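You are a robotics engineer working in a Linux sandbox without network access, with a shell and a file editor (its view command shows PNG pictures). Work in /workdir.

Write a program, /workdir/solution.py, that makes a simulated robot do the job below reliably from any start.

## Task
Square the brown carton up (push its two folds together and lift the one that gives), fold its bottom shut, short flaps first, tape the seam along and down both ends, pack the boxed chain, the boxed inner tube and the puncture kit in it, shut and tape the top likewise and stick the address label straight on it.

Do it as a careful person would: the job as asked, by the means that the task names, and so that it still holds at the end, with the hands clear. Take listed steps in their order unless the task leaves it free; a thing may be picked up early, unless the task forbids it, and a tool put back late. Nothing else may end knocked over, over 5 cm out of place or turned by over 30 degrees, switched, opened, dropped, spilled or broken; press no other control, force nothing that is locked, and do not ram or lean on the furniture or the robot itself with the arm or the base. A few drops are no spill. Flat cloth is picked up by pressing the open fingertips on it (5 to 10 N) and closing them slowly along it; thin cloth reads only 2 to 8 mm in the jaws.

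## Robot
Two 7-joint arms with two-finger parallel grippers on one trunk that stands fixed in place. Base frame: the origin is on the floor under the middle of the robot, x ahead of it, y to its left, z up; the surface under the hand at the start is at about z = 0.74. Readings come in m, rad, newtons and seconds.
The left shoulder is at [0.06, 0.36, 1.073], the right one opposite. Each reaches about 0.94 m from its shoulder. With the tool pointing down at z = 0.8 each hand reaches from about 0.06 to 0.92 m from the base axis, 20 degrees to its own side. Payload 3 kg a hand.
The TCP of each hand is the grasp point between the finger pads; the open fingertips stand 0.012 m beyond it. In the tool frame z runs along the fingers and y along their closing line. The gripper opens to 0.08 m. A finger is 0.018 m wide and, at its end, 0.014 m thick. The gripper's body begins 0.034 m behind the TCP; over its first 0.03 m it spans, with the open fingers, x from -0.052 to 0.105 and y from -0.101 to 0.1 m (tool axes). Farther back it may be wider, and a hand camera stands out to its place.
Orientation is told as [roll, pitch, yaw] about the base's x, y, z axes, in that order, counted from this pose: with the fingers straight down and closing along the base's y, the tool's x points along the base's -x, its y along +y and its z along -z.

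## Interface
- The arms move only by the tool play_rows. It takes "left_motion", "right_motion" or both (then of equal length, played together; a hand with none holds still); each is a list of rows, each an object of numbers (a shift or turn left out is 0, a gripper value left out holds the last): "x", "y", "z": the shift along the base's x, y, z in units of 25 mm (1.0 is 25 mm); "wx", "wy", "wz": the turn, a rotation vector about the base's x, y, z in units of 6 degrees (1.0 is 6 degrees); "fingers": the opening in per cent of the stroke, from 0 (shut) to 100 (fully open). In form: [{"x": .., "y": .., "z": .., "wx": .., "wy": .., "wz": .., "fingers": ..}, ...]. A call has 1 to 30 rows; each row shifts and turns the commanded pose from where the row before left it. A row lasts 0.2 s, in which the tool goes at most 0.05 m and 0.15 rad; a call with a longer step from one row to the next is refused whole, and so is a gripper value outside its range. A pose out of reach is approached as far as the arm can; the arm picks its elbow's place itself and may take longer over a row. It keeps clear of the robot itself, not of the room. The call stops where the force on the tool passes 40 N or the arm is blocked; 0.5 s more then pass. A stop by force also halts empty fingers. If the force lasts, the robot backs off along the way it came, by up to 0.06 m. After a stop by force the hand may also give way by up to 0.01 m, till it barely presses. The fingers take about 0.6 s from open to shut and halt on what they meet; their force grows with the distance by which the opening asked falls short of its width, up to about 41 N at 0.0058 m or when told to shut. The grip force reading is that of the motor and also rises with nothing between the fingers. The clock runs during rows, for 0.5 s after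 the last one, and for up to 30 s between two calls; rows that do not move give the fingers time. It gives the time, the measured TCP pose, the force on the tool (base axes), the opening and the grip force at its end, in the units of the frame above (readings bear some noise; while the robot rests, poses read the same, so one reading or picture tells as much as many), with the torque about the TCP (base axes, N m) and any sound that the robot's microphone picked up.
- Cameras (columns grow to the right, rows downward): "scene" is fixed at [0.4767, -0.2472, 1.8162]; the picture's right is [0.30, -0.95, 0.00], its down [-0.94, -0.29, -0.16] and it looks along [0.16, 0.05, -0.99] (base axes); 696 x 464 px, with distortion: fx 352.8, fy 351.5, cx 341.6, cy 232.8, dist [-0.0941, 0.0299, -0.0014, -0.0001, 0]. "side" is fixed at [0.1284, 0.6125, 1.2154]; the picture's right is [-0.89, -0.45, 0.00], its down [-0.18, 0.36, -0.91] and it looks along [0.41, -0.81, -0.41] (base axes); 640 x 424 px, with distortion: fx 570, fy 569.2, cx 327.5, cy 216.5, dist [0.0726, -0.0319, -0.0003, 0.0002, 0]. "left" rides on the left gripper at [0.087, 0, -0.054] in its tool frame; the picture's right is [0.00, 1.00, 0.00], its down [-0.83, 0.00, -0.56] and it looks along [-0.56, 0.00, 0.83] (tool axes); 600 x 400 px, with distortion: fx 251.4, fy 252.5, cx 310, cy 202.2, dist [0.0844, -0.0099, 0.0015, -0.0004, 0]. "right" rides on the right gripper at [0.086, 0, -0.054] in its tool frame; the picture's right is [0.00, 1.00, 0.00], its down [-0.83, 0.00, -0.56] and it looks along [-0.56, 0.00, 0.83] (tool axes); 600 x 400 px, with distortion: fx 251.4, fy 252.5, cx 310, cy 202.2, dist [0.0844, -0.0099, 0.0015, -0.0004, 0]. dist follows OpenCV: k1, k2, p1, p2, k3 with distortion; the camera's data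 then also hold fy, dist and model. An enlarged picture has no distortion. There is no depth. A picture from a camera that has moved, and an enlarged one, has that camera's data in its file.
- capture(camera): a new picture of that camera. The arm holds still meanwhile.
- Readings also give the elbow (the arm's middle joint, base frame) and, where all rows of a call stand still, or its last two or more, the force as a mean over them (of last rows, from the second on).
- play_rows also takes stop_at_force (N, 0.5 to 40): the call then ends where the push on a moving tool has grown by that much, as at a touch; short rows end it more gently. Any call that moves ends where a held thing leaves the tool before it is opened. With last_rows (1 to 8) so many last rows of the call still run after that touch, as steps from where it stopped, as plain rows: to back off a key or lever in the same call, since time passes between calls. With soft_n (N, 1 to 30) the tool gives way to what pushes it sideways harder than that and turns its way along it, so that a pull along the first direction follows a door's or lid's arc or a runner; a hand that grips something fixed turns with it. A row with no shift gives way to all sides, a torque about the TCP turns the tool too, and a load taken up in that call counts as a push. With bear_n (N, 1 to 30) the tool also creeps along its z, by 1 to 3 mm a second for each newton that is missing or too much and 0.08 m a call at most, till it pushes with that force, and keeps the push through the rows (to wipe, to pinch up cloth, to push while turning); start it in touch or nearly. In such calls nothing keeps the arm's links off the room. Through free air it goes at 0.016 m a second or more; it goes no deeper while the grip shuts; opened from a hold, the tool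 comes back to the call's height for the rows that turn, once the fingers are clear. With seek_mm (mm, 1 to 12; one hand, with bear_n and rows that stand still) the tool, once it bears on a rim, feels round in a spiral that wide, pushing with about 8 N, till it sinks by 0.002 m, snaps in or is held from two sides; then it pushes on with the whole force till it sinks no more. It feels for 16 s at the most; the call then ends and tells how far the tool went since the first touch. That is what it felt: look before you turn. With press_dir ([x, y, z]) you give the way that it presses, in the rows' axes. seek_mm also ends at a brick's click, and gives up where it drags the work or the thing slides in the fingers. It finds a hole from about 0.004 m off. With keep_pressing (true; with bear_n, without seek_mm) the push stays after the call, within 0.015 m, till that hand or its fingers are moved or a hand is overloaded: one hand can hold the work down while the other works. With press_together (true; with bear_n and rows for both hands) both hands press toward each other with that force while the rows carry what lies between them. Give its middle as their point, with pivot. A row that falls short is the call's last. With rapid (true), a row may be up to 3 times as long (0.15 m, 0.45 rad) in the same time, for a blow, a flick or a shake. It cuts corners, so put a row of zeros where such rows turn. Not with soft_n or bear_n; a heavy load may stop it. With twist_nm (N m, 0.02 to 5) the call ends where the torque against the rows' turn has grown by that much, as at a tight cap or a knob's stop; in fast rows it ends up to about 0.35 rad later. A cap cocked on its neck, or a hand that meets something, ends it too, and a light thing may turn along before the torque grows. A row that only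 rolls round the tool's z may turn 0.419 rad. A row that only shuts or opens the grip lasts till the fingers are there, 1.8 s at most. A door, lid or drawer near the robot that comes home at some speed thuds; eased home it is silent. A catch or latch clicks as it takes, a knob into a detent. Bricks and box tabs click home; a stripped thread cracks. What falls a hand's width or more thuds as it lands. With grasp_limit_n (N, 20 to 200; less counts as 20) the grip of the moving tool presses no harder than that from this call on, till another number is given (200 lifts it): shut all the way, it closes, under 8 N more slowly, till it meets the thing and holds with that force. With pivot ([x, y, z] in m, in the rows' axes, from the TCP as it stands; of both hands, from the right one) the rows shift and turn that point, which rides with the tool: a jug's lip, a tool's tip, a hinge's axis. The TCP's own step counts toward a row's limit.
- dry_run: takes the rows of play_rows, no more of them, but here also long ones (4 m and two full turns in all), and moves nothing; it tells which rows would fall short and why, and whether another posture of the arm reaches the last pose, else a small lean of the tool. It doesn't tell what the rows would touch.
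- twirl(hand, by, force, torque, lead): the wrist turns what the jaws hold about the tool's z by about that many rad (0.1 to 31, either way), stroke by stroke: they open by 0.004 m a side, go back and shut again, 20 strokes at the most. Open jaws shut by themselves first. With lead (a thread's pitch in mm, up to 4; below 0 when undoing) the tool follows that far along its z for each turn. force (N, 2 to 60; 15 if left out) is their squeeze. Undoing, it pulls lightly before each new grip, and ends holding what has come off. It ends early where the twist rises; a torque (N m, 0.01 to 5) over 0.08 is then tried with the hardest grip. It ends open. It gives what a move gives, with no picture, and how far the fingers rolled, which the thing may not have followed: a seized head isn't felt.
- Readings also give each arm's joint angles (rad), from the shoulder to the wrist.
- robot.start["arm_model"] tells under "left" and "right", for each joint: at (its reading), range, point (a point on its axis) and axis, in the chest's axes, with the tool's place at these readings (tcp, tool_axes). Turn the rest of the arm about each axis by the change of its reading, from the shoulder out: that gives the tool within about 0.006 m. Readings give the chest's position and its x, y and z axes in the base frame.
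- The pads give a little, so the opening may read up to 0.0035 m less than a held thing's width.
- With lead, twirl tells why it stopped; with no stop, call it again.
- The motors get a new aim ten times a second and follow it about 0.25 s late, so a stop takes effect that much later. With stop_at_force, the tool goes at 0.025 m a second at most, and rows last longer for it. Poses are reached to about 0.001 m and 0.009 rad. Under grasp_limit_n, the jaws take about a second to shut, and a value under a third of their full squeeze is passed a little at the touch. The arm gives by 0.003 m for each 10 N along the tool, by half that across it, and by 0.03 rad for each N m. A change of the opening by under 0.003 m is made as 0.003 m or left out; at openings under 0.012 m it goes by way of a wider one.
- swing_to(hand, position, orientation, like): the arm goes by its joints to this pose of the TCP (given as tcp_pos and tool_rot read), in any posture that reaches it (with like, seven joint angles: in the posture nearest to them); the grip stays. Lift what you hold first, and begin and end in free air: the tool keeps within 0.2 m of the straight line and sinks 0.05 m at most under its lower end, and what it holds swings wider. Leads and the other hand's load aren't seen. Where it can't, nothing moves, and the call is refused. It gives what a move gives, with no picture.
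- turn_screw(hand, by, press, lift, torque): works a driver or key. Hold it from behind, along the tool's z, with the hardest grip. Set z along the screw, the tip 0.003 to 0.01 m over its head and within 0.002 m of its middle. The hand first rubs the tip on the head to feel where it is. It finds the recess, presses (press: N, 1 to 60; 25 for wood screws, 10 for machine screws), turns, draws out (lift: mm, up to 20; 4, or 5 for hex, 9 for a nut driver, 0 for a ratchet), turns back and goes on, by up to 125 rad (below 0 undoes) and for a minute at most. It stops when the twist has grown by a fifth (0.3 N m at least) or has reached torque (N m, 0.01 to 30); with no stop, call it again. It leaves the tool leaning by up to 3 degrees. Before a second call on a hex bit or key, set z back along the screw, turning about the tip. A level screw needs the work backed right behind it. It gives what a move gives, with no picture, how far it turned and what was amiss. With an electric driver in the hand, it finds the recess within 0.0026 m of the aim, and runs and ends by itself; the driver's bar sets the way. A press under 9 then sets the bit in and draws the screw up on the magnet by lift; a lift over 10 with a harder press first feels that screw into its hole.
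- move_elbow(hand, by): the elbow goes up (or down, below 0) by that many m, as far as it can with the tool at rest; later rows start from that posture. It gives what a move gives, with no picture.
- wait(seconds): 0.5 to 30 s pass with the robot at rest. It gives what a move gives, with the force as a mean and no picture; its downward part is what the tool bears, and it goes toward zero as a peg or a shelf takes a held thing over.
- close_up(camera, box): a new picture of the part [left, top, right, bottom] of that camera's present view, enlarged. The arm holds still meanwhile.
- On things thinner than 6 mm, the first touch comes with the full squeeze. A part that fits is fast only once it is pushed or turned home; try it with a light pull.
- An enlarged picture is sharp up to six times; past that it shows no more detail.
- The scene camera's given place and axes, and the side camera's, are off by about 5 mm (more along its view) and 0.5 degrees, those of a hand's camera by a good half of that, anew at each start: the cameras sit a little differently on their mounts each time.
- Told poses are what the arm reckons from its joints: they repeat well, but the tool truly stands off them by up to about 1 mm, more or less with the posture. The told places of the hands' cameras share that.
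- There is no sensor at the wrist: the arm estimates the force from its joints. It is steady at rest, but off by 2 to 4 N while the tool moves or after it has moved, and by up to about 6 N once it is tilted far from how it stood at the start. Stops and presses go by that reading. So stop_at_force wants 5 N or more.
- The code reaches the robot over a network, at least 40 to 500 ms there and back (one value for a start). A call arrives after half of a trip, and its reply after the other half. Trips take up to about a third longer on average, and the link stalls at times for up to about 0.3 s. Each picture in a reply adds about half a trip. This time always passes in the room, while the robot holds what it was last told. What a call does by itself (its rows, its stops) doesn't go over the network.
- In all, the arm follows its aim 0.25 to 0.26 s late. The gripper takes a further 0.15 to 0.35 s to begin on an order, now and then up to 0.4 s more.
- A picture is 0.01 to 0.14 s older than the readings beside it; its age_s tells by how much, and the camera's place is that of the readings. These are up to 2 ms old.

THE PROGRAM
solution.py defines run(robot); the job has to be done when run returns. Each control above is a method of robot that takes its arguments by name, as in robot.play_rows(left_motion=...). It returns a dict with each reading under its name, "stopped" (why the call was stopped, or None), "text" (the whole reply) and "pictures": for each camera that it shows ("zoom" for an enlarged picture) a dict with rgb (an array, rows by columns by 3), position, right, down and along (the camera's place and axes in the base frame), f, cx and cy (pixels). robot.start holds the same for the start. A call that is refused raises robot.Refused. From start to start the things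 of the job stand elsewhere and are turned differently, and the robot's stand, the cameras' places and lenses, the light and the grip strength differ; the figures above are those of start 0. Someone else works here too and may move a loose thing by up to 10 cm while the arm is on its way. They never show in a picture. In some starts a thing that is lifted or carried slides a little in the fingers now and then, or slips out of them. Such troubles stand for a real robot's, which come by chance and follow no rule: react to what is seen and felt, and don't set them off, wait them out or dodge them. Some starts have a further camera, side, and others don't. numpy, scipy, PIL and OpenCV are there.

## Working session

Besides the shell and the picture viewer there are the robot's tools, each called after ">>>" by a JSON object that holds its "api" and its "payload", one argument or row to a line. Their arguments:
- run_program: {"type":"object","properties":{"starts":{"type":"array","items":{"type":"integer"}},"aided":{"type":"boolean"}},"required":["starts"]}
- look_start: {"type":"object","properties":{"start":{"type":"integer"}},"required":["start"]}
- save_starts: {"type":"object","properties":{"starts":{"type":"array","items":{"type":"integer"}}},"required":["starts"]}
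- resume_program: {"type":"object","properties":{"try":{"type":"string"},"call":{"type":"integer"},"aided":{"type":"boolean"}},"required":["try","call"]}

Start 0 reads:
time: 0.0
left_tcp_pos: [0.6305, 0.1608, 0.9959]
left_tool_rot: [0.0, 0.0, 0.001]
left_force: [0.0, 0.0, 0.0]
left_torque: [0.0, 0.0, 0.0]
left_finger_gap: 0.0801
left_gripper_force: 0.1
left_joint angles: [0.264, 0.244, 0.077, 1.95, -0.023, 0.948, 0.353]
left_elbow: [0.2089, 0.3133, 1.3601]
right_tcp_pos: [0.4125, -0.344, 0.9836]
right_tool_rot: [0.0, 0.0, 0.002]
right_force: [0.0, 0.0, 0.0]
right_torque: [0.0, 0.0, 0.0]
right_finger_gap: 0.0801
right_gripper_force: 0.0
right_joint angles: [-0.028, -0.482, 0.079, 2.8, 0.049, 0.824, 0.007]
right_elbow: [-0.0131, -0.3521, 1.391]
chest position: [0.0, -0.0001, 1.0729]
chest axes: [[1.0, 0.0004, 0.0], [-0.0004, 1.0, 0.0], [0.0, 0.0, 1.0]]
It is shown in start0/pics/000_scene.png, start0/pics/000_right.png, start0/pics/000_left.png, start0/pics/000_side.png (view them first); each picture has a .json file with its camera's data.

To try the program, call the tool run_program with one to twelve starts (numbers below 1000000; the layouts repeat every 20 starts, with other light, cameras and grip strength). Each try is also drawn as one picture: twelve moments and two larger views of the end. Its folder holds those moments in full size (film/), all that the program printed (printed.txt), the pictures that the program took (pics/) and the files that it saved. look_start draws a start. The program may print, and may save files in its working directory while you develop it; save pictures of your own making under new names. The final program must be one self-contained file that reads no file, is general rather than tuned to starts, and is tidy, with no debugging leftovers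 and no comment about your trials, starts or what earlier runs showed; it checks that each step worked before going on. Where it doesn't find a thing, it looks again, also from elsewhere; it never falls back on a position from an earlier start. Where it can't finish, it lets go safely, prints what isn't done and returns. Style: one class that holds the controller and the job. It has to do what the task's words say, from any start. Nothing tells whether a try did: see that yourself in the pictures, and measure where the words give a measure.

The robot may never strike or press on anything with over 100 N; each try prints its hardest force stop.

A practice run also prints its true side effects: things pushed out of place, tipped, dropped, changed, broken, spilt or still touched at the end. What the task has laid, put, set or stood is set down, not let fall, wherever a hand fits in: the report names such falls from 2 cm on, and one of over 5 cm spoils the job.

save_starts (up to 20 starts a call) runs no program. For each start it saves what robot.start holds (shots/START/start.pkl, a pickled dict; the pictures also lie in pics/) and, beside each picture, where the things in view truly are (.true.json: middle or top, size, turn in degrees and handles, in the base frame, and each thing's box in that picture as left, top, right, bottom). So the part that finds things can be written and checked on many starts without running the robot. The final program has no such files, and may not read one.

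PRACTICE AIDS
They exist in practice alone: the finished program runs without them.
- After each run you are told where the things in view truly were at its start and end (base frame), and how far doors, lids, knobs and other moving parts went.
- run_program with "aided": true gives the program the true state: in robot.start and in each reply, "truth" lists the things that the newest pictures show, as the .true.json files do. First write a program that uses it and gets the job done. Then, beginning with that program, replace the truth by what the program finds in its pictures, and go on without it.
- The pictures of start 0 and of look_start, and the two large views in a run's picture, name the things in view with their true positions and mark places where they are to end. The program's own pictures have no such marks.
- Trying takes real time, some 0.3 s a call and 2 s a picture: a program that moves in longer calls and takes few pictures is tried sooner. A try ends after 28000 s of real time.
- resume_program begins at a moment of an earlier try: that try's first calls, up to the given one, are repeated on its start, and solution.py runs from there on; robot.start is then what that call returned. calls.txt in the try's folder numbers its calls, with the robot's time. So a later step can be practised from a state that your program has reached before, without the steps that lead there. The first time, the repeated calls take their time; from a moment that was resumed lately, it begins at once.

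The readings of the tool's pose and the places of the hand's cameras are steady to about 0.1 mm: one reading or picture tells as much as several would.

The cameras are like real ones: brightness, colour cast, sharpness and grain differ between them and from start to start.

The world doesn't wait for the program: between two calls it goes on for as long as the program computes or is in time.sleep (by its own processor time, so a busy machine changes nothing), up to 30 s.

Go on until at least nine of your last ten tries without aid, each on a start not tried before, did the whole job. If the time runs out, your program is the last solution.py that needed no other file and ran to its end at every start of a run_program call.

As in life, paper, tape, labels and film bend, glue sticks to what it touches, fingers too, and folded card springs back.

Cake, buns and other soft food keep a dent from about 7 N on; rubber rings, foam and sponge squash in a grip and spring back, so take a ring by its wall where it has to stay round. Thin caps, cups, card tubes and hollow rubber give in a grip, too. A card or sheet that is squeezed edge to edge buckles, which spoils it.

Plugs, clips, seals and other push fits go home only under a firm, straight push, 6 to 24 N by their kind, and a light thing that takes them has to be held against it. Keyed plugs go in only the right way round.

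```bash
cd /workdir; ls -laR . | head -50; cat start0/pics/*.json | head -150; nproc; free -g; python3 --version
```

```text
.:
total 16
drwxr-xr-x  4 agent agent 4096 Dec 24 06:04 .
drwxr-xr-x 22 root  root  4096 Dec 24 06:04 ..
drwxr-xr-x  2 agent agent 4096 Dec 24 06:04 pics
drwxr-xr-x  3 agent agent 4096 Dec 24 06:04 start0

./pics:
total 8
drwxr-xr-x 2 agent agent 4096 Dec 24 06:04 .
drwxr-xr-x 4 agent agent 4096 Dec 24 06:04 ..

./start0:
total 12
drwxr-xr-x 3 agent agent 4096 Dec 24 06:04 .
drwxr-xr-x 4 agent agent 4096 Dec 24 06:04 ..
drwxr-xr-x 2 agent agent 4096 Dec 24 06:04 pics

./start0/pics:
total 1560
drwxr-xr-x 2 agent agent   4096 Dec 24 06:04 .
drwxr-xr-x 3 agent agent   4096 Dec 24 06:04 ..
-rw-r--r-- 1 agent agent    273 Jan  1  1970 000_left.json
-rw-r--r-- 1 agent agent 340483 Jan  1  1970 000_left.png
-rw-r--r-- 1 agent agent    273 Jan  1  1970 000_right.json
-rw-r--r-- 1 agent agent 330914 Jan  1  1970 000_right.png
-rw-r--r-- 1 agent agent    279 Jan  1  1970 000_scene.json
-rw-r--r-- 1 agent agent 488760 Jan  1  1970 000_scene.png
-rw-r--r-- 1 agent agent    278 Jan  1  1970 000_side.json
-rw-r--r-- 1 agent agent 403497 Jan  1  1970 000_side.png
{"position": [0.544, 0.1603, 1.0503], "right": [-0.0015, 1.0, 0.0009], "down": [0.8277, 0.0007, 0.5612], "along": [0.5612, 0.0016, -0.8277], "f": 251.4, "cx": 310.0, "cy": 202.2, "fy": 252.5, "dist": [0.0844, -0.0099, 0.0015, -0.0004, 0], "model": "radial", "age_s": 0.027}{"position": [0.3263, -0.3438, 1.0378], "right": [-0.001, 1.0, 0.0004], "down": [0.8278, 0.0006, 0.5609], "along": [0.5609, 0.0009, -0.8278], "f": 251.4, "cx": 310.0, "cy": 202.2, "fy": 252.5, "dist": [0.0844, -0.0099, 0.0015, -0.0004, 0], "model": "radial", "age_s": 0.03}{"position": [0.4767, -0.2472, 1.8162], "right": [0.2989, -0.9543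, 0.0], "down": [-0.9413, -0.2949, -0.1644], "along": [0.1569, 0.0492, -0.9864], "f": 352.8, "cx": 341.6, "cy": 232.8, "fy": 351.5, "dist": [-0.0941, 0.0299, -0.0014, -0.0001, 0], "model": "radial", "age_s": 0.051}{"position": [0.1284, 0.6125, 1.2154], "right": [-0.8924, -0.4512, 0.0], "down": [-0.1844, 0.3648, -0.9126], "along": [0.4118, -0.8145, -0.4088], "f": 570.0, "cx": 327.5, "cy": 216.5, "fy": 569.2, "dist": [0.0726, -0.0319, -0.0003, 0.0002, 0], "model": "radial", "age_s": 0.032}2
               total        used        free      shared  buff/cache   available
Mem:               3           0           3           0           0           3
Swap:              0           0           0
Python 3.13.15
```

View /workdir/start0/pics/000_scene.png

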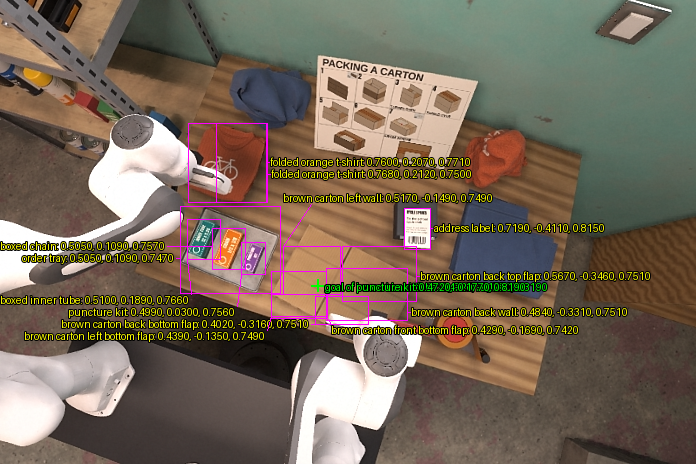

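View /workdir/start0/pics/000_side.png

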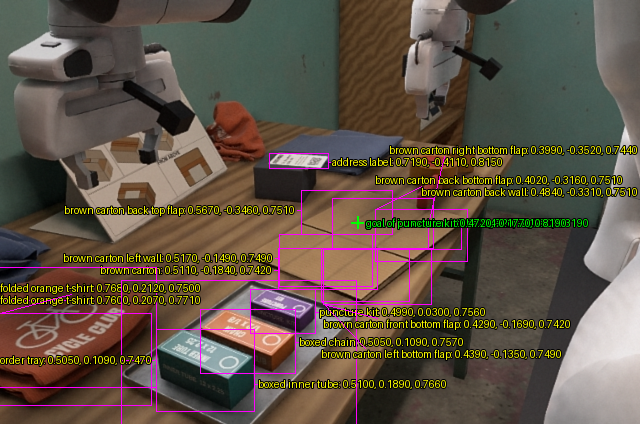

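View /workdir/start0/pics/000_left.png

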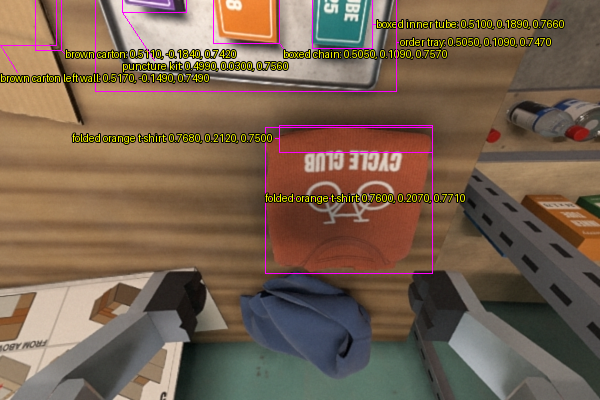

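View /workdir/start0/pics/000_right.png

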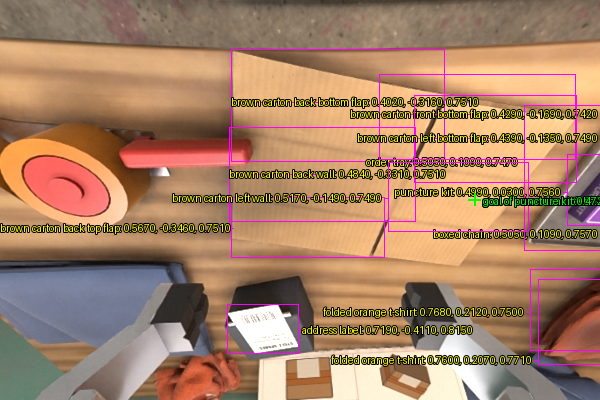

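>>> {"api": "save_starts", "payload": {
  "starts": [0,1,2,3,4,5,6,7,8,9,10,11,12,13,14,15,16,17,18,19]
}}

```text
shots/0: start.pkl, pics/000_scene.true.json, pics/000_right.true.json, pics/000_left.true.json, pics/000_side.true.json
shots/1: start.pkl, pics/000_scene.true.json, pics/000_right.true.json, pics/000_left.true.json, pics/000_side.true.json
shots/2: start.pkl, pics/000_scene.true.json, pics/000_right.true.json, pics/000_left.true.json, pics/000_side.true.json
shots/3: start.pkl, pics/000_scene.true.json, pics/000_right.true.json, pics/000_left.true.json, pics/000_side.true.json
shots/4: start.pkl, pics/000_scene.true.json, pics/000_right.true.json, pics/000_left.true.json, pics/000_side.true.json
shots/5: start.pkl, pics/000_scene.true.json, pics/000_right.true.json, pics/000_left.true.json, pics/000_side.true.json
shots/6: start.pkl, pics/000_scene.true.json, pics/000_right.true.json, pics/000_left.true.json, pics/000_side.true.json
shots/7: start.pkl, pics/000_scene.true.json, pics/000_right.true.json, pics/000_left.true.json, pics/000_side.true.json
shots/8: start.pkl, pics/000_scene.true.json, pics/000_right.true.json, pics/000_left.true.json, pics/000_side.true.json
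shots/9: start.pkl, pics/000_scene.true.json, pics/000_right.true.json, pics/000_left.true.json, pics/000_side.true.json
shots/10: start.pkl, pics/000_scene.true.json, pics/000_right.true.json, pics/000_left.true.json, pics/000_side.true.json
shots/11: start.pkl, pics/000_scene.true.json, pics/000_right.true.json, pics/000_left.true.json, pics/000_side.true.json
shots/12: start.pkl, pics/000_scene.true.json, pics/000_right.true.json, pics/000_left.true.json, pics/000_side.true.json
shots/13: start.pkl, pics/000_scene.true.json, pics/000_right.true.json, pics/000_left.true.json, pics/000_side.true.json
shots/14: start.pkl, pics/000_scene.true.json, pics/000_right.true.json, pics/000_left.true.json, pics/000_side.true.json
shots/15: start.pkl, pics/000_scene.true.json, pics/000_right.true.json, pics/000_left.true.json, pics/000_side.true.json
shots/16: start.pkl, pics/000_scene.true.json, pics/000_right.true.json, pics/000_left.true.json, pics/000_side.true.json
shots/17: start.pkl, pics/000_scene.true.json, pics/000_right.true.json, pics/000_left.true.json, pics/000_side.true.json
shots/18: start.pkl, pics/000_scene.true.json, pics/000_right.true.json, pics/000_left.true.json, pics/000_side.true.json
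shots/19: start.pkl, pics/000_scene.true.json, pics/000_right.true.json, pics/000_left.true.json, pics/000_side.true.json
```

```bash
cd /workdir; ls shots/0 shots/0/pics; python3 -c "
import json
d=json.load(open('shots/0/pics/000_scene.true.json'))
print(type(d))
for t in (d if isinstance(d,list) else d.items()): print(t)
"; python3 -c "
import pickle
d=pickle.load(open('shots/0/start.pkl','rb'))
for k,v in d.items():
    if k!='pictures': print(k,v)
for k,v in d['pictures'].items(): print(k,{a:(b if a!='rgb' else b.shape) for a,b in v.items()})
"
```

```text
shots/0:
pics
start.pkl

shots/0/pics:
000_left.json
000_left.png
000_left.true.json
000_right.json
000_right.png
000_right.true.json
000_scene.json
000_scene.png
000_scene.true.json
000_side.json
000_side.png
000_side.true.json
<class 'dict'>
('time_s', 0.0)
('things', [{'name': 'brown carton', 'centre': [0.511, -0.184, 0.742], 'size': [0.22, 0.091, 0.004], 'yaw': -100.0, 'tilt': 0, 'foot_top_z': [0.74, 0.745]}, {'name': 'boxed chain', 'centre': [0.505, 0.109, 0.757], 'size': [0.115, 0.052, 0.026], 'yaw': -4.0, 'tilt': 0, 'foot_top_z': [0.744, 0.77], 'box': [212, 228, 245, 269]}, {'name': 'brown carton inside', 'top': [0.472, -0.177, 0.819], 'size': [0.208, 0.138], 'yaw': -100.0}, {'name': 'boxed inner tube', 'centre': [0.51, 0.189, 0.766], 'size': [0.11, 0.045, 0.045], 'yaw': -4.0, 'tilt': 0, 'foot_top_z': [0.744, 0.789], 'box': [187, 219, 220, 259]}, {'name': 'puncture kit', 'centre': [0.499, 0.03, 0.756], 'size': [0.085, 0.04, 0.024], 'yaw': -4.0, 'tilt': 0, 'foot_top_z': [0.744, 0.768], 'box': [241, 242, 265, 274]}, {'name': 'address label', 'centre': [0.719, -0.411, 0.815], 'size': [0.076, 0.114, 0.0], 'yaw': -76.0, 'tilt': 0, 'foot_top_z': [0.814, 0.816], 'box': [404, 208, 430, 249]}, {'name': 'brown carton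 back bottom flap', 'centre': [0.402, -0.316, 0.751], 'handles': [[0.366, -0.346, 0.75]], 'moves': 'turns', 'axis': [-0.18, -0.98, -0.01], 'pivot': [0.439, -0.323, 0.751], 'now': 0.0, 'shut_open': [90.0, 0.0], 'box': [315, 296, 368, 324]}, {'name': 'brown carton right bottom flap', 'centre': [0.399, -0.352, 0.744], 'handles': [[0.374, -0.323, 0.743]], 'moves': 'turns', 'axis': [0.18, 0.98, -0.03], 'pivot': [0.437, -0.358, 0.744], 'now': -0.0, 'shut_open': [90.0, 0.0]}, {'name': 'brown carton back wall', 'centre': [0.484, -0.331, 0.751], 'moves': 'turns', 'axis': [-0.98, 0.18, 0.0], 'pivot': [0.464, -0.44, 0.748], 'now': 178.0, 'shut_open': [90.0, 0.0], 'box': [326, 268, 407, 320]}, {'name': 'folded orange t-shirt', 'centre': [0.76, 0.207, 0.771], 'size': [0.215, 0.244, 0.021], 'yaw': -89.0, 'tilt': 0, 'foot_top_z': [0.761, 0.781], 'box': [188, 123, 266, 202]}, {'name': 'brown carton back top flap', 'centre': [0.567, -0.346, 0.751], 'handles': [[0.596, -0.352, 0.751]], 'moves': 'turns', 'axis': [0.18, 0.98, 0.01], 'pivot': [0.529, -0.34, 0.751], 'now': 0.0, 'shut_open': [90.0, 0.0], 'box': [342, 246, 416, 301]}, {'name': 'folded orange t-shirt', 'centre': [0.768, 0.212, 0.75], 'size': [0.215, 0.244, 0.021], 'yaw': -91.0, 'tilt': 0, 'foot_top_z': [0.738, 0.762], 'box': [216, 123, 267, 202]}, {'name': 'order tray', 'centre': [0.505, 0.109, 0.747], 'size': [0.26, 0.19, 0.014], 'yaw': -94.0, 'tilt': 0, 'foot_top_z': [0.74, 0.754], 'box': [180, 206, 280, 293]}, {'name': 'brown carton front bottom flap', 'centre': [0.429, -0.169, 0.742], 'handles': [[0.406, -0.128, 0.742]], 'moves': 'turns', 'axis': [0.18, 0.98, 0.01], 'pivot': [0.466, -0.176, 0.742], 'now': 0.0, 'shut_open': [90.0, 0.0], 'box': [271, 294, 327, 318]}, {'name': 'brown carton left bottom flap', 'centre': [0.439,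 -0.135, 0.749], 'handles': [[0.405, -0.153, 0.75]], 'moves': 'turns', 'axis': [-0.18, -0.98, 0.03], 'pivot': [0.476, -0.142, 0.749], 'now': 0.0, 'shut_open': [90.0, 0.0], 'box': [271, 271, 326, 316]}, {'name': 'brown carton left wall', 'centre': [0.517, -0.149, 0.749], 'moves': 'turns', 'axis': [-0.98, 0.18, 0.0], 'pivot': [0.504, -0.223, 0.749], 'now': 2.0, 'shut_open': [90.0, 0.0], 'box': [283, 246, 340, 294]}])
stopped None
text time: 0.0
left_tcp_pos: [0.6305, 0.1608, 0.9959]
left_tool_rot: [0.0, 0.0, 0.001]
left_force: [0.0, 0.0, 0.0]
left_torque: [0.0, 0.0, 0.0]
left_finger_gap: 0.0801
left_gripper_force: 0.1
left_joint angles: [0.264, 0.244, 0.077, 1.95, -0.023, 0.948, 0.353]
left_elbow: [0.2089, 0.3133, 1.3601]
right_tcp_pos: [0.4125, -0.344, 0.9836]
right_tool_rot: [0.0, 0.0, 0.002]
right_force: [0.0, 0.0, 0.0]
right_torque: [0.0, 0.0, 0.0]
right_finger_gap: 0.0801
right_gripper_force: 0.0
right_joint angles: [-0.028, -0.482, 0.079, 2.8, 0.049, 0.824, 0.007]
right_elbow: [-0.0131, -0.3521, 1.391]
chest position: [0.0, -0.0001, 1.0729]
chest axes: [[1.0, 0.0004, 0.0], [-0.0004, 1.0, 0.0], [0.0, 0.0, 1.0]]
time 0.0
left_tcp_pos [0.6305, 0.1608, 0.9959]
left_tool_rot [0.0, 0.0, 0.001]
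left_force [0.0, 0.0, 0.0]
left_torque [0.0, 0.0, 0.0]
left_finger_gap 0.0801
left_gripper_force 0.1
left_joint angles [0.264, 0.244, 0.077, 1.95, -0.023, 0.948, 0.353]
left_elbow [0.2089, 0.3133, 1.3601]
right_tcp_pos [0.4125, -0.344, 0.9836]
right_tool_rot [0.0, 0.0, 0.002]
right_force [0.0, 0.0, 0.0]
right_torque [0.0, 0.0, 0.0]
right_finger_gap 0.0801
right_gripper_force 0.0
right_joint angles [-0.028, -0.482, 0.079, 2.8, 0.049, 0.824, 0.007]
right_elbow [-0.0131, -0.3521, 1.391]
chest position [0.0, -0.0001, 1.0729]
chest axes [[1.0, 0.0004, 0.0], [-0.0004, 1.0, 0.0], [0.0, 0.0, 1.0]]
arm_model {'left': {'at': [0.26372, 0.2447, 0.07697, 1.94918, -0.02304, 0.94841, 0.35325], 'range': [[-2.86234, 2.86234], [-1.72788, 1.72788], [-2.86234, 2.86234], [0.10472, 3.03687], [-2.86234, 2.86234], [-0.57596, 3.12414], [-3.64774, 2.07694]], 'point': [[0.06, 0.36, 0.0], [0.06, 0.36, 0.0], [0.1339, 0.34, 0.3066], [0.2093, 0.3131, 0.2867], [0.548, 0.1908, 0.1298], [0.548, 0.1908, 0.1298], [0.6306, 0.1605, 0.0228]], 'axis': [[0.0, 0.0, -1.0], [0.2606, 0.9654, 0.0], [-0.2339, 0.0631, -0.9702], [0.332, 0.9431, -0.0186], [-0.7628, 0.28, 0.5829], [0.3447, 0.9387, 0.0001], [-0.0001, -0.0001, 1.0]], 'slides': [False, False, False, False, False, False, False], 'tcp': [0.6306, 0.1605, -0.0772], 'tool_axes': [[-1.0, -0.0014, -0.0001], [-0.0014, 1.0, 0.0001], [0.0001, 0.0001, -1.0]]}, 'right': {'at': [-0.0281, -0.48084, 0.07819, 2.79881, 0.04922, 0.8231, 0.00698], 'range': [[-2.86234, 2.86234], [-1.72788, 1.72788], [-2.86234, 2.86234], [0.10472, 3.03687], [-2.86234, 2.86234], [-0.57596, 3.12414], [-3.64774, 2.07694]], 'point': [[0.06, -0.36, 0.0], [0.06, -0.36, 0.0], [-0.0861, -0.3559, 0.2802], [-0.013, -0.3515, 0.3182], [0.3245, -0.3449, 0.1175], [0.3245, -0.3449, 0.1175], [0.4125, -0.3442,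 0.0105]], 'axis': [[0.0, 0.0, 1.0], [0.0282, 0.9996, 0.0], [-0.4624, 0.013, 0.8866], [-0.0411, 0.9985, -0.0361], [0.7332, 0.0056, -0.68], [-0.0077, 1.0, -0.0001], [0.0, -0.0001, -1.0]], 'slides': [False, False, False, False, False, False, False], 'tcp': [0.4125, -0.3442, -0.0895], 'tool_axes': [[-1.0, -0.0008, 0.0], [-0.0008, 1.0, -0.0001], [0.0, -0.0001, -1.0]]}}
scene {'position': array([ 0.4767, -0.2472,  1.8162]), 'right': array([ 0.2989, -0.9543,  0.    ]), 'down': array([-0.9413, -0.2949, -0.1644]), 'along': array([ 0.1569,  0.0492, -0.9864]), 'f': 352.8, 'cx': 341.6, 'cy': 232.8, 'fy': 351.5, 'dist': array([-0.0941,  0.0299, -0.0014, -0.0001,  0.    ]), 'model': 'radial', 'age_s': 0.051, 'rgb': (464, 696, 3)}
right {'position': array([ 0.3263, -0.3438,  1.0378]), 'right': array([-1.e-03,  1.e+00,  4.e-04]), 'down': array([8.278e-01, 6.000e-04, 5.609e-01]), 'along': array([ 0.5609,  0.0009, -0.8278]), 'f': 251.4, 'cx': 310.0, 'cy': 202.2, 'fy': 252.5, 'dist': array([ 0.0844, -0.0099,  0.0015, -0.0004,  0.    ]), 'model': 'radial', 'age_s': 0.03, 'rgb': (400, 600, 3)}
left {'position': array([0.544 , 0.1603, 1.0503]), 'right': array([-1.5e-03,  1.0e+00,  9.0e-04]), 'down': array([8.277e-01, 7.000e-04, 5.612e-01]), 'along': array([ 0.5612,  0.0016, -0.8277]), 'f': 251.4, 'cx': 310.0, 'cy': 202.2, 'fy': 252.5, 'dist': array([ 0.0844, -0.0099,  0.0015, -0.0004,  0.    ]), 'model': 'radial', 'age_s': 0.027, 'rgb': (400, 600, 3)}
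side {'position': array([0.1284, 0.6125, 1.2154]), 'right': array([-0.8924, -0.4512,  0.    ]), 'down': array([-0.1844,  0.3648, -0.9126]), 'along': array([ 0.4118, -0.8145, -0.4088]), 'f': 570.0, 'cx': 327.5, 'cy': 216.5, 'fy': 569.2, 'dist': array([ 0.0726, -0.0319, -0.0003,  0.0002,  0.    ]), 'model': 'radial', 'age_s': 0.032, 'rgb': (424, 640, 3)}
```

```bash
cd /workdir; pip list 2>/dev/null; ls shots/*/pics | head -40
```

```text
shots/0/pics:
000_left.json
000_left.png
000_left.true.json
000_right.json
000_right.png
000_right.true.json
000_scene.json
000_scene.png
000_scene.true.json
000_side.json
000_side.png
000_side.true.json

shots/1/pics:
000_left.json
000_left.png
000_left.true.json
000_right.json
000_right.png
000_right.true.json
000_scene.json
000_scene.png
000_scene.true.json
000_side.json
000_side.png
000_side.true.json

shots/10/pics:
000_left.json
000_left.png
000_left.true.json
000_right.json
000_right.png
000_right.true.json
000_scene.json
000_scene.png
000_scene.true.json
000_side.json
000_side.png
```

```bash
cd /workdir; mkdir -p v; cat > mont.py <<'E'
import pickle,sys,numpy as np,cv2
from PIL import Image
def mont(ims,cols,path,scale=1):
    h=max(i.shape[0] for i in ims); w=max(i.shape[1] for i in ims)
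    rows=(len(ims)+cols-1)//cols
    M=np.zeros((rows*h,cols*w,3),np.uint8)
    for k,i in enumerate(ims):
        M[(k//cols)*h:(k//cols)*h+i.shape[0],(k%cols)*w:(k%cols)*w+i.shape[1]]=i
    if scale!=1: M=cv2.resize(M,None,fx=scale,fy=scale,interpolation=cv2.INTER_AREA if scale<1 else cv2.INTER_CUBIC)
    Image.fromarray(M).save(path)
if __name__=='__main__':
  S=[pickle.load(open(f'shots/{i}/start.pkl','rb')) for i in range(20)]
  for j in range(0,20,4):
    mont([s['pictures']['scene']['rgb'] for s in S[j:j+4]],2,f'v/scene{j}.png')
  for i,s in enumerate(S):
    p=s['pictures']
    print(i,list(p),p['scene']['position'],p['scene']['along'],p['scene']['f'],p['scene']['rgb'].shape,p['left']['rgb'].shape,p['left']['f'],s['left_tcp_pos'],s['right_tcp_pos'],s['chest position'], p.get('side',{}).get('position'))
E
python3 mont.py; python3 - <<'E'
import json,glob
for i in range(20):
    T={}
    for f in glob.glob(f'/workdir/shots/{i}/pics/*.true.json'):
        for t in json.load(open(f))['things']: T[t['name']]=t
    print(i)
    for n,t in T.items():
        if 'flap' in n or 'wall' in n: continue
        print('   ',n,t.get('centre',t.get('top')),t.get('size'),t.get('yaw'))
E
```

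```text
0 ['scene', 'right', 'left', 'side'] [ 0.4767 -0.2472  1.8162] [ 0.1569  0.0492 -0.9864] 352.8 (464, 696, 3) (400, 600, 3) 251.4 [0.6305, 0.1608, 0.9959] [0.4125, -0.344, 0.9836] [0.0, -0.0001, 1.0729] [0.1284 0.6125 1.2154]
1 ['scene', 'right', 'left', 'side'] [0.6077 0.2768 1.732 ] [ 0.1218 -0.3051 -0.9445] 413.2 (464, 696, 3) (400, 600, 3) 251.4 [0.5152, 0.2349, 0.9797] [0.5559, -0.204, 1.0772] [-0.0, -0.0001, 1.0729] [ 0.15   -0.6492  1.0798]
2 ['scene', 'right', 'left', 'side'] [ 0.3202 -0.0048  1.7834] [ 0.2919 -0.0371 -0.9557] 400.0 (464, 696, 3) (400, 600, 3) 251.4 [0.6131, 0.2216, 1.0014] [0.4778, -0.2255, 1.0451] [0.0001, 0.0002, 1.073] [-0.0981 -1.0366  1.2595]
3 ['scene', 'right', 'left', 'side'] [5.4390e-01 7.0000e-04 1.8173e+00] [ 0.146  -0.0551 -0.9877] 384.6 (464, 696, 3) (400, 600, 3) 251.4 [0.6105, 0.2116, 1.0393] [0.6214, -0.1995, 1.0504] [0.0, 0.0001, 1.0729] [-0.0103 -1.0511  1.1466]
4 ['scene', 'right', 'left', 'side'] [ 0.3976 -0.0256  1.7703] [ 0.2371 -0.0494 -0.9702] 403.9 (464, 696, 3) (400, 600, 3) 251.4 [0.5449, 0.2217, 1.0283] [0.6059, -0.3042, 1.0738] [0.0001, -0.0001, 1.0731] [0.1312 0.6428 1.1073]
5 ['scene', 'right', 'left', 'side'] [0.3984 0.1637 1.7805] [ 0.0934 -0.2598 -0.9611] 409.9 (464, 696, 3) (400, 600, 3) 251.4 [0.5725, 0.1431, 1.0681] [0.424, -0.3109, 1.0212] [-0.0002, -0.0, 1.0729] [0.2983 0.7701 1.1431]
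6 ['scene', 'right', 'left', 'side'] [ 0.6004 -0.11    1.8177] [ 0.1395 -0.0039 -0.9902] 359.7 (464, 696, 3) (400, 600, 3) 251.4 [0.5863, 0.1681, 1.0149] [0.491, -0.2645, 1.0409] [-0.0001, -0.0002, 1.0731] [ 0.5343 -0.9162  1.1546]
7 ['scene', 'right', 'left', 'side'] [0.4511 0.0584 1.7497] [ 0.288  -0.2479 -0.925 ] 412.5 (464, 696, 3) (400, 600, 3) 251.4 [0.4801, 0.0716, 1.0046] [0.4798, -0.278, 1.0425] [-0.0003, 0.0, 1.0729] [0.2894 1.0209 1.1447]
8 ['scene', 'right', 'left', 'side'] [0.4712 0.2801 1.8288] [ 0.1139 -0.2676 -0.9568] 421.5 (464, 696, 3) (400, 600, 3) 251.4 [0.4529, 0.2609, 1.0461] [0.6059, -0.1133, 1.0078] [0.0002, -0.0002, 1.0731] [ 0.286  -0.7886  1.2107]
9 ['scene', 'right', 'left', 'side'] [ 0.4201 -0.0651  1.8156] [ 0.0962  0.004  -0.9954] 411.0 (464, 696, 3) (400, 600, 3) 251.4 [0.5975, 0.2556, 1.0259] [0.5921, -0.2597, 1.0532] [0.0001, 0.0001, 1.073] [ 0.0022 -0.7553  1.0933]
10 ['scene', 'right', 'left', 'side'] [ 0.5332 -0.2727  1.7344] [ 0.2047  0.2578 -0.9443] 542.4 (464, 696, 3) (400, 600, 3) 251.4 [0.5699, 0.2465, 1.0704] [0.5139, -0.259, 1.0723] [0.0001, 0.0001, 1.0728] [ 0.2692 -0.7417  1.1639]
11 ['scene', 'right', 'left', 'side'] [ 0.3511 -0.0437  1.7525] [ 0.2835  0.0894 -0.9548] 439.6 (464, 696, 3) (400, 600, 3) 251.4 [0.596, 0.2827, 0.995] [0.6582, -0.2248, 0.9977] [-0.0, -0.0001, 1.0729] [ 0.1054 -0.6707  1.0558]
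12 ['scene', 'right', 'left', 'side'] [ 0.419  -0.0558  1.8307] [ 0.1203 -0.0142 -0.9926] 406.5 (464, 696, 3) (400, 600, 3) 251.4 [0.6113, 0.1297, 1.011] [0.4619, -0.2862, 1.0097] [-0.0001, 0.0001, 1.0728] [ 0.0516 -1.6315  1.1941]
13 ['scene', 'right', 'left', 'side'] [ 0.5631 -0.0708  1.8045] [ 0.1186 -0.1068 -0.9872] 424.7 (464, 696, 3) (400, 600, 3) 251.4 [0.5303, 0.1825, 1.058] [0.5593, -0.3686, 1.0851] [-0.0001, 0.0001, 1.0728] [ 0.1262 -0.7933  1.21  ]
14 ['scene', 'right', 'left', 'side'] [0.3614 0.0235 1.8051] [ 0.2939 -0.0482 -0.9546] 435.5 (464, 696, 3) (400, 600, 3) 251.4 [0.6019, 0.2579, 0.9994] [0.5967, -0.254, 0.9953] [-0.0, 0.0001, 1.073] [ 0.1468 -0.7531  1.2258]
15 ['scene', 'right', 'left', 'side'] [ 0.5251 -0.1397  1.8171] [ 0.0909  0.004  -0.9959] 396.3 (464, 696, 3) (400, 600, 3) 251.4 [0.6047, 0.119, 1.0708] [0.4866, -0.3341, 1.0566] [0.0, 0.0, 1.073] [0.3229 0.6631 1.2498]
16 ['scene', 'right', 'left', 'side'] [ 0.3342 -0.0636  1.7601] [ 0.2298 -0.0524 -0.9718] 377.0 (464, 696, 3) (400, 600, 3) 251.4 [0.597, 0.1336, 1.0734] [0.4737, -0.2829, 1.0438] [-0.0002, 0.0, 1.073] [0.478  0.6827 1.2077]
17 ['scene', 'right', 'left', 'side'] [ 0.6086 -0.2907  1.7709] [ 0.1747  0.1531 -0.9726] 491.3 (464, 696, 3) (400, 600, 3) 251.4 [0.5703, 0.1382, 1.0455] [0.5623, -0.2872, 1.0175] [0.0001, -0.0, 1.073] [ 0.3311 -1.2171  1.1576]
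18 ['scene', 'right', 'left', 'side'] [0.7675 0.2595 1.7844] [-0.1391 -0.2782 -0.9504] 569.9 (464, 696, 3) (400, 600, 3) 251.4 [0.4772, 0.2266, 1.0087] [0.5527, -0.1642, 1.0104] [0.0001, 0.0001, 1.0731] [ 0.0297 -1.0878  1.1517]
19 ['scene', 'right', 'left', 'side'] [ 0.5967 -0.0222  1.8272] [ 0.0872 -0.0173 -0.996 ] 388.1 (464, 696, 3) (400, 600, 3) 251.4 [0.5394, 0.3399, 0.9821] [0.6471, -0.2105, 1.0306] [-0.0001, 0.0, 1.073] [ 0.2595 -0.713   1.2652]
0
    brown carton [0.511, -0.184, 0.742] [0.22, 0.091, 0.004] -100.0
    boxed chain [0.505, 0.109, 0.757] [0.115, 0.052, 0.026] -4.0
    brown carton inside [0.472, -0.177, 0.819] [0.208, 0.138] -100.0
    boxed inner tube [0.51, 0.189, 0.766] [0.11, 0.045, 0.045] -4.0
    puncture kit [0.499, 0.03, 0.756] [0.085, 0.04, 0.024] -4.0
    address label [0.719, -0.411, 0.815] [0.076, 0.114, 0.0] -76.0
    folded orange t-shirt [0.768, 0.212, 0.75] [0.215, 0.244, 0.021] -91.0
    order tray [0.505, 0.109, 0.747] [0.26, 0.19, 0.014] -94.0
1
    brown carton [0.696, -0.069, 0.742] [0.22, 0.091, 0.004] -117.0
    boxed chain [0.638, 0.223, 0.757] [0.115, 0.052, 0.026] -4.0
    brown carton inside [0.661, -0.051, 0.818] [0.208, 0.138] -117.0
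    boxed inner tube [0.644, 0.302, 0.766] [0.11, 0.045, 0.045] -4.0
    puncture kit [0.632, 0.143, 0.756] [0.085, 0.04, 0.024] -4.0
    address label [0.829, -0.339, 0.815] [0.076, 0.114, 0.0] -96.0
    order tray [0.638, 0.223, 0.747] [0.26, 0.19, 0.014] -94.0
2
    brown carton [0.521, -0.076, 0.742] [0.22, 0.091, 0.004] -94.0
    boxed chain [0.548, 0.21, 0.757] [0.115, 0.052, 0.026] 1.0
    brown carton inside [0.482, -0.073, 0.818] [0.208, 0.138] -94.0
    boxed inner tube [0.546, 0.29, 0.766] [0.11, 0.045, 0.045] 1.0
    puncture kit [0.55, 0.13, 0.756] [0.085, 0.04, 0.024] 1.0
    address label [0.744, -0.35, 0.815] [0.076, 0.114, 0.0] -66.0
    order tray [0.548, 0.21, 0.747] [0.26, 0.19, 0.014] -89.0
    folded orange t-shirt [0.818, 0.312, 0.75] [0.215, 0.244, 0.021] -91.0
3
    brown carton [0.578, -0.07, 0.742] [0.22, 0.091, 0.004] -63.0
    boxed chain [0.609, 0.219, 0.757] [0.115, 0.052, 0.026] -3.0
    brown carton inside [0.543, -0.088, 0.819] [0.208, 0.138] -63.0
    boxed inner tube [0.614, 0.299, 0.766] [0.11, 0.045, 0.045] -3.0
    puncture kit [0.604, 0.14, 0.756] [0.085, 0.04, 0.024] -3.0
    address label [0.807, -0.313, 0.815] [0.076, 0.114, 0.0] -96.0
    order tray [0.609, 0.219, 0.747] [0.26, 0.19, 0.014] -93.0
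4
    brown carton [0.554, -0.121, 0.742] [0.22, 0.091, 0.004] -102.0
    boxed chain [0.528, 0.162, 0.757] [0.115, 0.052, 0.026] -2.0
    brown carton inside [0.515, -0.113, 0.819] [0.208, 0.138] -102.0
    boxed inner tube [0.53, 0.242, 0.766] [0.11, 0.045, 0.045] -2.0
    puncture kit [0.525, 0.082, 0.756] [0.085, 0.04, 0.024] -2.0
    address label [0.757, -0.345, 0.815] [0.076, 0.114, 0.0] -91.0
    order tray [0.528, 0.162, 0.747] [0.26, 0.19, 0.014] -92.0
    label feeder [0.783, -0.346, 0.777] [0.12, 0.118, 0.075] -91.0
    folded orange t-shirt [0.818, 0.262, 0.75] [0.215, 0.244, 0.021] -91.0
5
    brown carton [0.452, -0.154, 0.742] [0.22, 0.091, 0.004] -108.0
    boxed chain [0.447, 0.174, 0.757] [0.115, 0.052, 0.026] 6.0
    brown carton inside [0.414, -0.142, 0.818] [0.208, 0.138] -108.0
    boxed inner tube [0.439, 0.253, 0.766] [0.11, 0.045, 0.045] 6.0
    puncture kit [0.455, 0.094, 0.756] [0.085, 0.04, 0.024] 6.0
    address label [0.68, -0.368, 0.815] [0.076, 0.114, 0.0] -79.0
    folded orange t-shirt [0.71, 0.257, 0.771] [0.215, 0.244, 0.021] -89.0
6
    brown carton [0.645, -0.108, 0.742] [0.22, 0.091, 0.004] -98.0
    boxed chain [0.648, 0.16, 0.757] [0.115, 0.052, 0.026] -4.0
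    brown carton inside [0.606, -0.103, 0.818] [0.208, 0.138] -98.0
    boxed inner tube [0.653, 0.24, 0.766] [0.11, 0.045, 0.045] -4.0
    puncture kit [0.642, 0.081, 0.756] [0.085, 0.04, 0.024] -4.0
    address label [0.838, -0.339, 0.815] [0.076, 0.114, 0.0] -96.0
    order tray [0.648, 0.16, 0.747] [0.26, 0.19, 0.014] -94.0
7
    brown carton [0.705, -0.182, 0.742] [0.22, 0.091, 0.004] -96.0
    boxed chain [0.637, 0.103, 0.757] [0.115, 0.052, 0.026] 2.0
    brown carton inside [0.665, -0.178, 0.818] [0.208, 0.138] -96.0
    boxed inner tube [0.634, 0.183, 0.766] [0.11, 0.045, 0.045] 2.0
    puncture kit [0.639, 0.023, 0.756] [0.085, 0.04, 0.024] 2.0
    address label [0.856, -0.407, 0.815] [0.076, 0.114, 0.0] -91.0
    order tray [0.637, 0.103, 0.747] [0.26, 0.19, 0.014] -88.0
8
    brown carton [0.529, -0.005, 0.742] [0.22, 0.091, 0.004] -89.0
    boxed chain [0.534, 0.283, 0.757] [0.115, 0.052, 0.026] -4.0
    brown carton inside [0.489, -0.006, 0.818] [0.208, 0.138] -89.0
    boxed inner tube [0.539, 0.363, 0.766] [0.11, 0.045, 0.045] -4.0
    puncture kit [0.529, 0.203, 0.756] [0.085, 0.04, 0.024] -4.0
    address label [0.744, -0.236, 0.815] [0.076, 0.114, 0.0] -99.0
    label feeder [0.77, -0.24, 0.777] [0.12, 0.118, 0.075] -99.0
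    order tray [0.534, 0.283, 0.747] [0.26, 0.19, 0.014] -94.0
9
    brown carton [0.471, -0.064, 0.742] [0.22, 0.091, 0.004] -90.0
    boxed chain [0.463, 0.204, 0.757] [0.115, 0.052, 0.026] 2.0
    brown carton inside [0.431, -0.064, 0.818] [0.208, 0.138] -90.0
    boxed inner tube [0.461, 0.284, 0.766] [0.11, 0.045, 0.045] 2.0
    puncture kit [0.466, 0.124, 0.756] [0.085, 0.04, 0.024] 2.0
    address label [0.669, -0.331, 0.815] [0.076, 0.114, 0.0] -116.0
    folded orange t-shirt [0.718, 0.312, 0.75] [0.215, 0.244, 0.021] -91.0
    label feeder [0.693, -0.343, 0.777] [0.12, 0.118, 0.075] -116.0
    order tray [0.463, 0.204, 0.747] [0.26, 0.19, 0.014] -88.0
10
    brown carton [0.633, -0.061, 0.742] [0.22, 0.091, 0.004] -70.0
    boxed chain [0.592, 0.245, 0.757] [0.115, 0.052, 0.026] 1.0
    brown carton inside [0.596, -0.074, 0.819] [0.208, 0.138] -70.0
    boxed inner tube [0.591, 0.325, 0.766] [0.11, 0.045, 0.045] 1.0
    puncture kit [0.594, 0.165, 0.756] [0.085, 0.04, 0.024] 1.0
    address label [0.797, -0.349, 0.815] [0.076, 0.114, 0.0] -97.0
    order tray [0.592, 0.245, 0.747] [0.26, 0.19, 0.014] -89.0
    red tape gun [0.602, -0.485, 0.769] [0.307, 0.125, 0.058] -102.0
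11
    brown carton [0.583, -0.038, 0.742] [0.22, 0.091, 0.004] -109.0
    boxed chain [0.551, 0.284, 0.757] [0.115, 0.052, 0.026] 5.0
    brown carton inside [0.545, -0.025, 0.818] [0.208, 0.138] -109.0
    boxed inner tube [0.544, 0.363, 0.766] [0.11, 0.045, 0.045] 5.0
    puncture kit [0.558, 0.204, 0.756] [0.085, 0.04, 0.024] 5.0
    address label [0.775, -0.292, 0.815] [0.076, 0.114, 0.0] -81.0
    order tray [0.551, 0.284, 0.747] [0.26, 0.19, 0.014] -85.0
    label feeder [0.8, -0.288, 0.777] [0.12, 0.118, 0.075] -81.0
    folded orange t-shirt [0.809, 0.357, 0.771] [0.215, 0.244, 0.021] -89.0
12
    brown carton [0.471, -0.118, 0.742] [0.22, 0.091, 0.004] -86.0
    boxed chain [0.448, 0.166, 0.757] [0.115, 0.052, 0.026] -8.0
    brown carton inside [0.431, -0.121, 0.818] [0.208, 0.138] -86.0
    boxed inner tube [0.459, 0.245, 0.766] [0.11, 0.045, 0.045] -8.0
    puncture kit [0.437, 0.087, 0.756] [0.085, 0.04, 0.024] -8.0
    address label [0.669, -0.346, 0.815] [0.076, 0.114, 0.0] -93.0
    folded orange t-shirt [0.718, 0.262, 0.75] [0.215, 0.244, 0.021] -91.0
    order tray [0.448, 0.166, 0.747] [0.26, 0.19, 0.014] -98.0
13
    brown carton [0.564, -0.147, 0.742] [0.22, 0.091, 0.004] -89.0
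    boxed chain [0.539, 0.122, 0.757] [0.115, 0.052, 0.026] -9.0
    brown carton inside [0.524, -0.148, 0.818] [0.208, 0.138] -89.0
    boxed inner tube [0.552, 0.201, 0.766] [0.11, 0.045, 0.045] -9.0
    puncture kit [0.527, 0.043, 0.756] [0.085, 0.04, 0.024] -9.0
    address label [0.774, -0.43, 0.815] [0.076, 0.114, 0.0] -81.0
    order tray [0.539, 0.122, 0.747] [0.26, 0.19, 0.014] -99.0
    label feeder [0.799, -0.426, 0.777] [0.12, 0.118, 0.075] -81.0
    folded orange t-shirt [0.81, 0.207, 0.771] [0.215, 0.244, 0.021] -89.0
    red tape gun [0.538, -0.601, 0.769] [0.307, 0.125, 0.058] -76.0
14
    brown carton [0.569, -0.099, 0.742] [0.22, 0.091, 0.004] -86.0
    boxed chain [0.553, 0.209, 0.757] [0.115, 0.052, 0.026] 4.0
    brown carton inside [0.53, -0.102, 0.819] [0.208, 0.138] -86.0
    boxed inner tube [0.547, 0.289, 0.766] [0.11, 0.045, 0.045] 4.0
    puncture kit [0.56, 0.129, 0.756] [0.085, 0.04, 0.024] 4.0
    address label [0.744, -0.305, 0.815] [0.076, 0.114, 0.0] -98.0
    order tray [0.553, 0.209, 0.747] [0.26, 0.19, 0.014] -86.0
    label feeder [0.769, -0.309, 0.777] [0.12, 0.118, 0.075] -98.0
15
    brown carton [0.56, -0.155, 0.742] [0.22, 0.091, 0.004] -90.0
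    boxed chain [0.555, 0.12, 0.757] [0.115, 0.052, 0.026] 0.0
    brown carton inside [0.52, -0.155, 0.818] [0.208, 0.138] -90.0
    boxed inner tube [0.555, 0.2, 0.766] [0.11, 0.045, 0.045] 0.0
    puncture kit [0.555, 0.04, 0.756] [0.085, 0.04, 0.024] 0.0
    address label [0.754, -0.43, 0.815] [0.076, 0.114, 0.0] -90.0
    order tray [0.555, 0.12, 0.747] [0.26, 0.19, 0.014] -90.0
    folded orange t-shirt [0.818, 0.212, 0.75] [0.215, 0.244, 0.021] -91.0
16
    brown carton [0.466, -0.153, 0.742] [0.22, 0.091, 0.004] -86.0
    boxed chain [0.478, 0.116, 0.757] [0.115, 0.052, 0.026] -2.0
    brown carton inside [0.427, -0.155, 0.818] [0.208, 0.138] -86.0
    boxed inner tube [0.48, 0.196, 0.766] [0.11, 0.045, 0.045] -2.0
    puncture kit [0.475, 0.036, 0.756] [0.085, 0.04, 0.024] -2.0
    address label [0.699, -0.442, 0.815] [0.076, 0.114, 0.0] -70.0
    order tray [0.478, 0.116, 0.747] [0.26, 0.19, 0.014] -92.0
    folded orange t-shirt [0.76, 0.207, 0.771] [0.215, 0.244, 0.021] -89.0
17
    brown carton [0.673, -0.154, 0.742] [0.22, 0.091, 0.004] -85.0
    boxed chain [0.64, 0.183, 0.757] [0.115, 0.052, 0.026] 1.0
    brown carton inside [0.633, -0.158, 0.818] [0.208, 0.138] -85.0
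    boxed inner tube [0.639, 0.263, 0.766] [0.11, 0.045, 0.045] 1.0
    puncture kit [0.642, 0.103, 0.756] [0.085, 0.04, 0.024] 1.0
    address label [0.839, -0.353, 0.815] [0.076, 0.114, 0.0] -84.0
    order tray [0.64, 0.183, 0.747] [0.26, 0.19, 0.014] -89.0
18
    brown carton [0.52, -0.026, 0.742] [0.22, 0.091, 0.004] -85.0
    boxed chain [0.491, 0.268, 0.757] [0.115, 0.052, 0.026] 9.0
    brown carton inside [0.48, -0.029, 0.818] [0.208, 0.138] -85.0
    boxed inner tube [0.479, 0.347, 0.766] [0.11, 0.045, 0.045] 9.0
    puncture kit [0.503, 0.189, 0.756] [0.085, 0.04, 0.024] 9.0
    address label [0.715, -0.259, 0.815] [0.076, 0.114, 0.0] -114.0
    order tray [0.491, 0.268, 0.747] [0.26, 0.19, 0.014] -81.0
    label feeder [0.739, -0.27, 0.777] [0.12, 0.118, 0.075] -114.0
19
    brown carton [0.612, -0.005, 0.742] [0.22, 0.091, 0.004] -67.0
    boxed chain [0.577, 0.29, 0.757] [0.115, 0.052, 0.026] -5.0
    brown carton inside [0.576, -0.021, 0.818] [0.208, 0.138] -67.0
    boxed inner tube [0.584, 0.37, 0.766] [0.11, 0.045, 0.045] -5.0
    puncture kit [0.57, 0.211, 0.756] [0.085, 0.04, 0.024] -5.0
    address label [0.825, -0.304, 0.815] [0.076, 0.114, 0.0] -80.0
    order tray [0.577, 0.29, 0.747] [0.26, 0.19, 0.014] -95.0
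    label feeder [0.85, -0.299, 0.777] [0.12, 0.118, 0.075] -80.0
```

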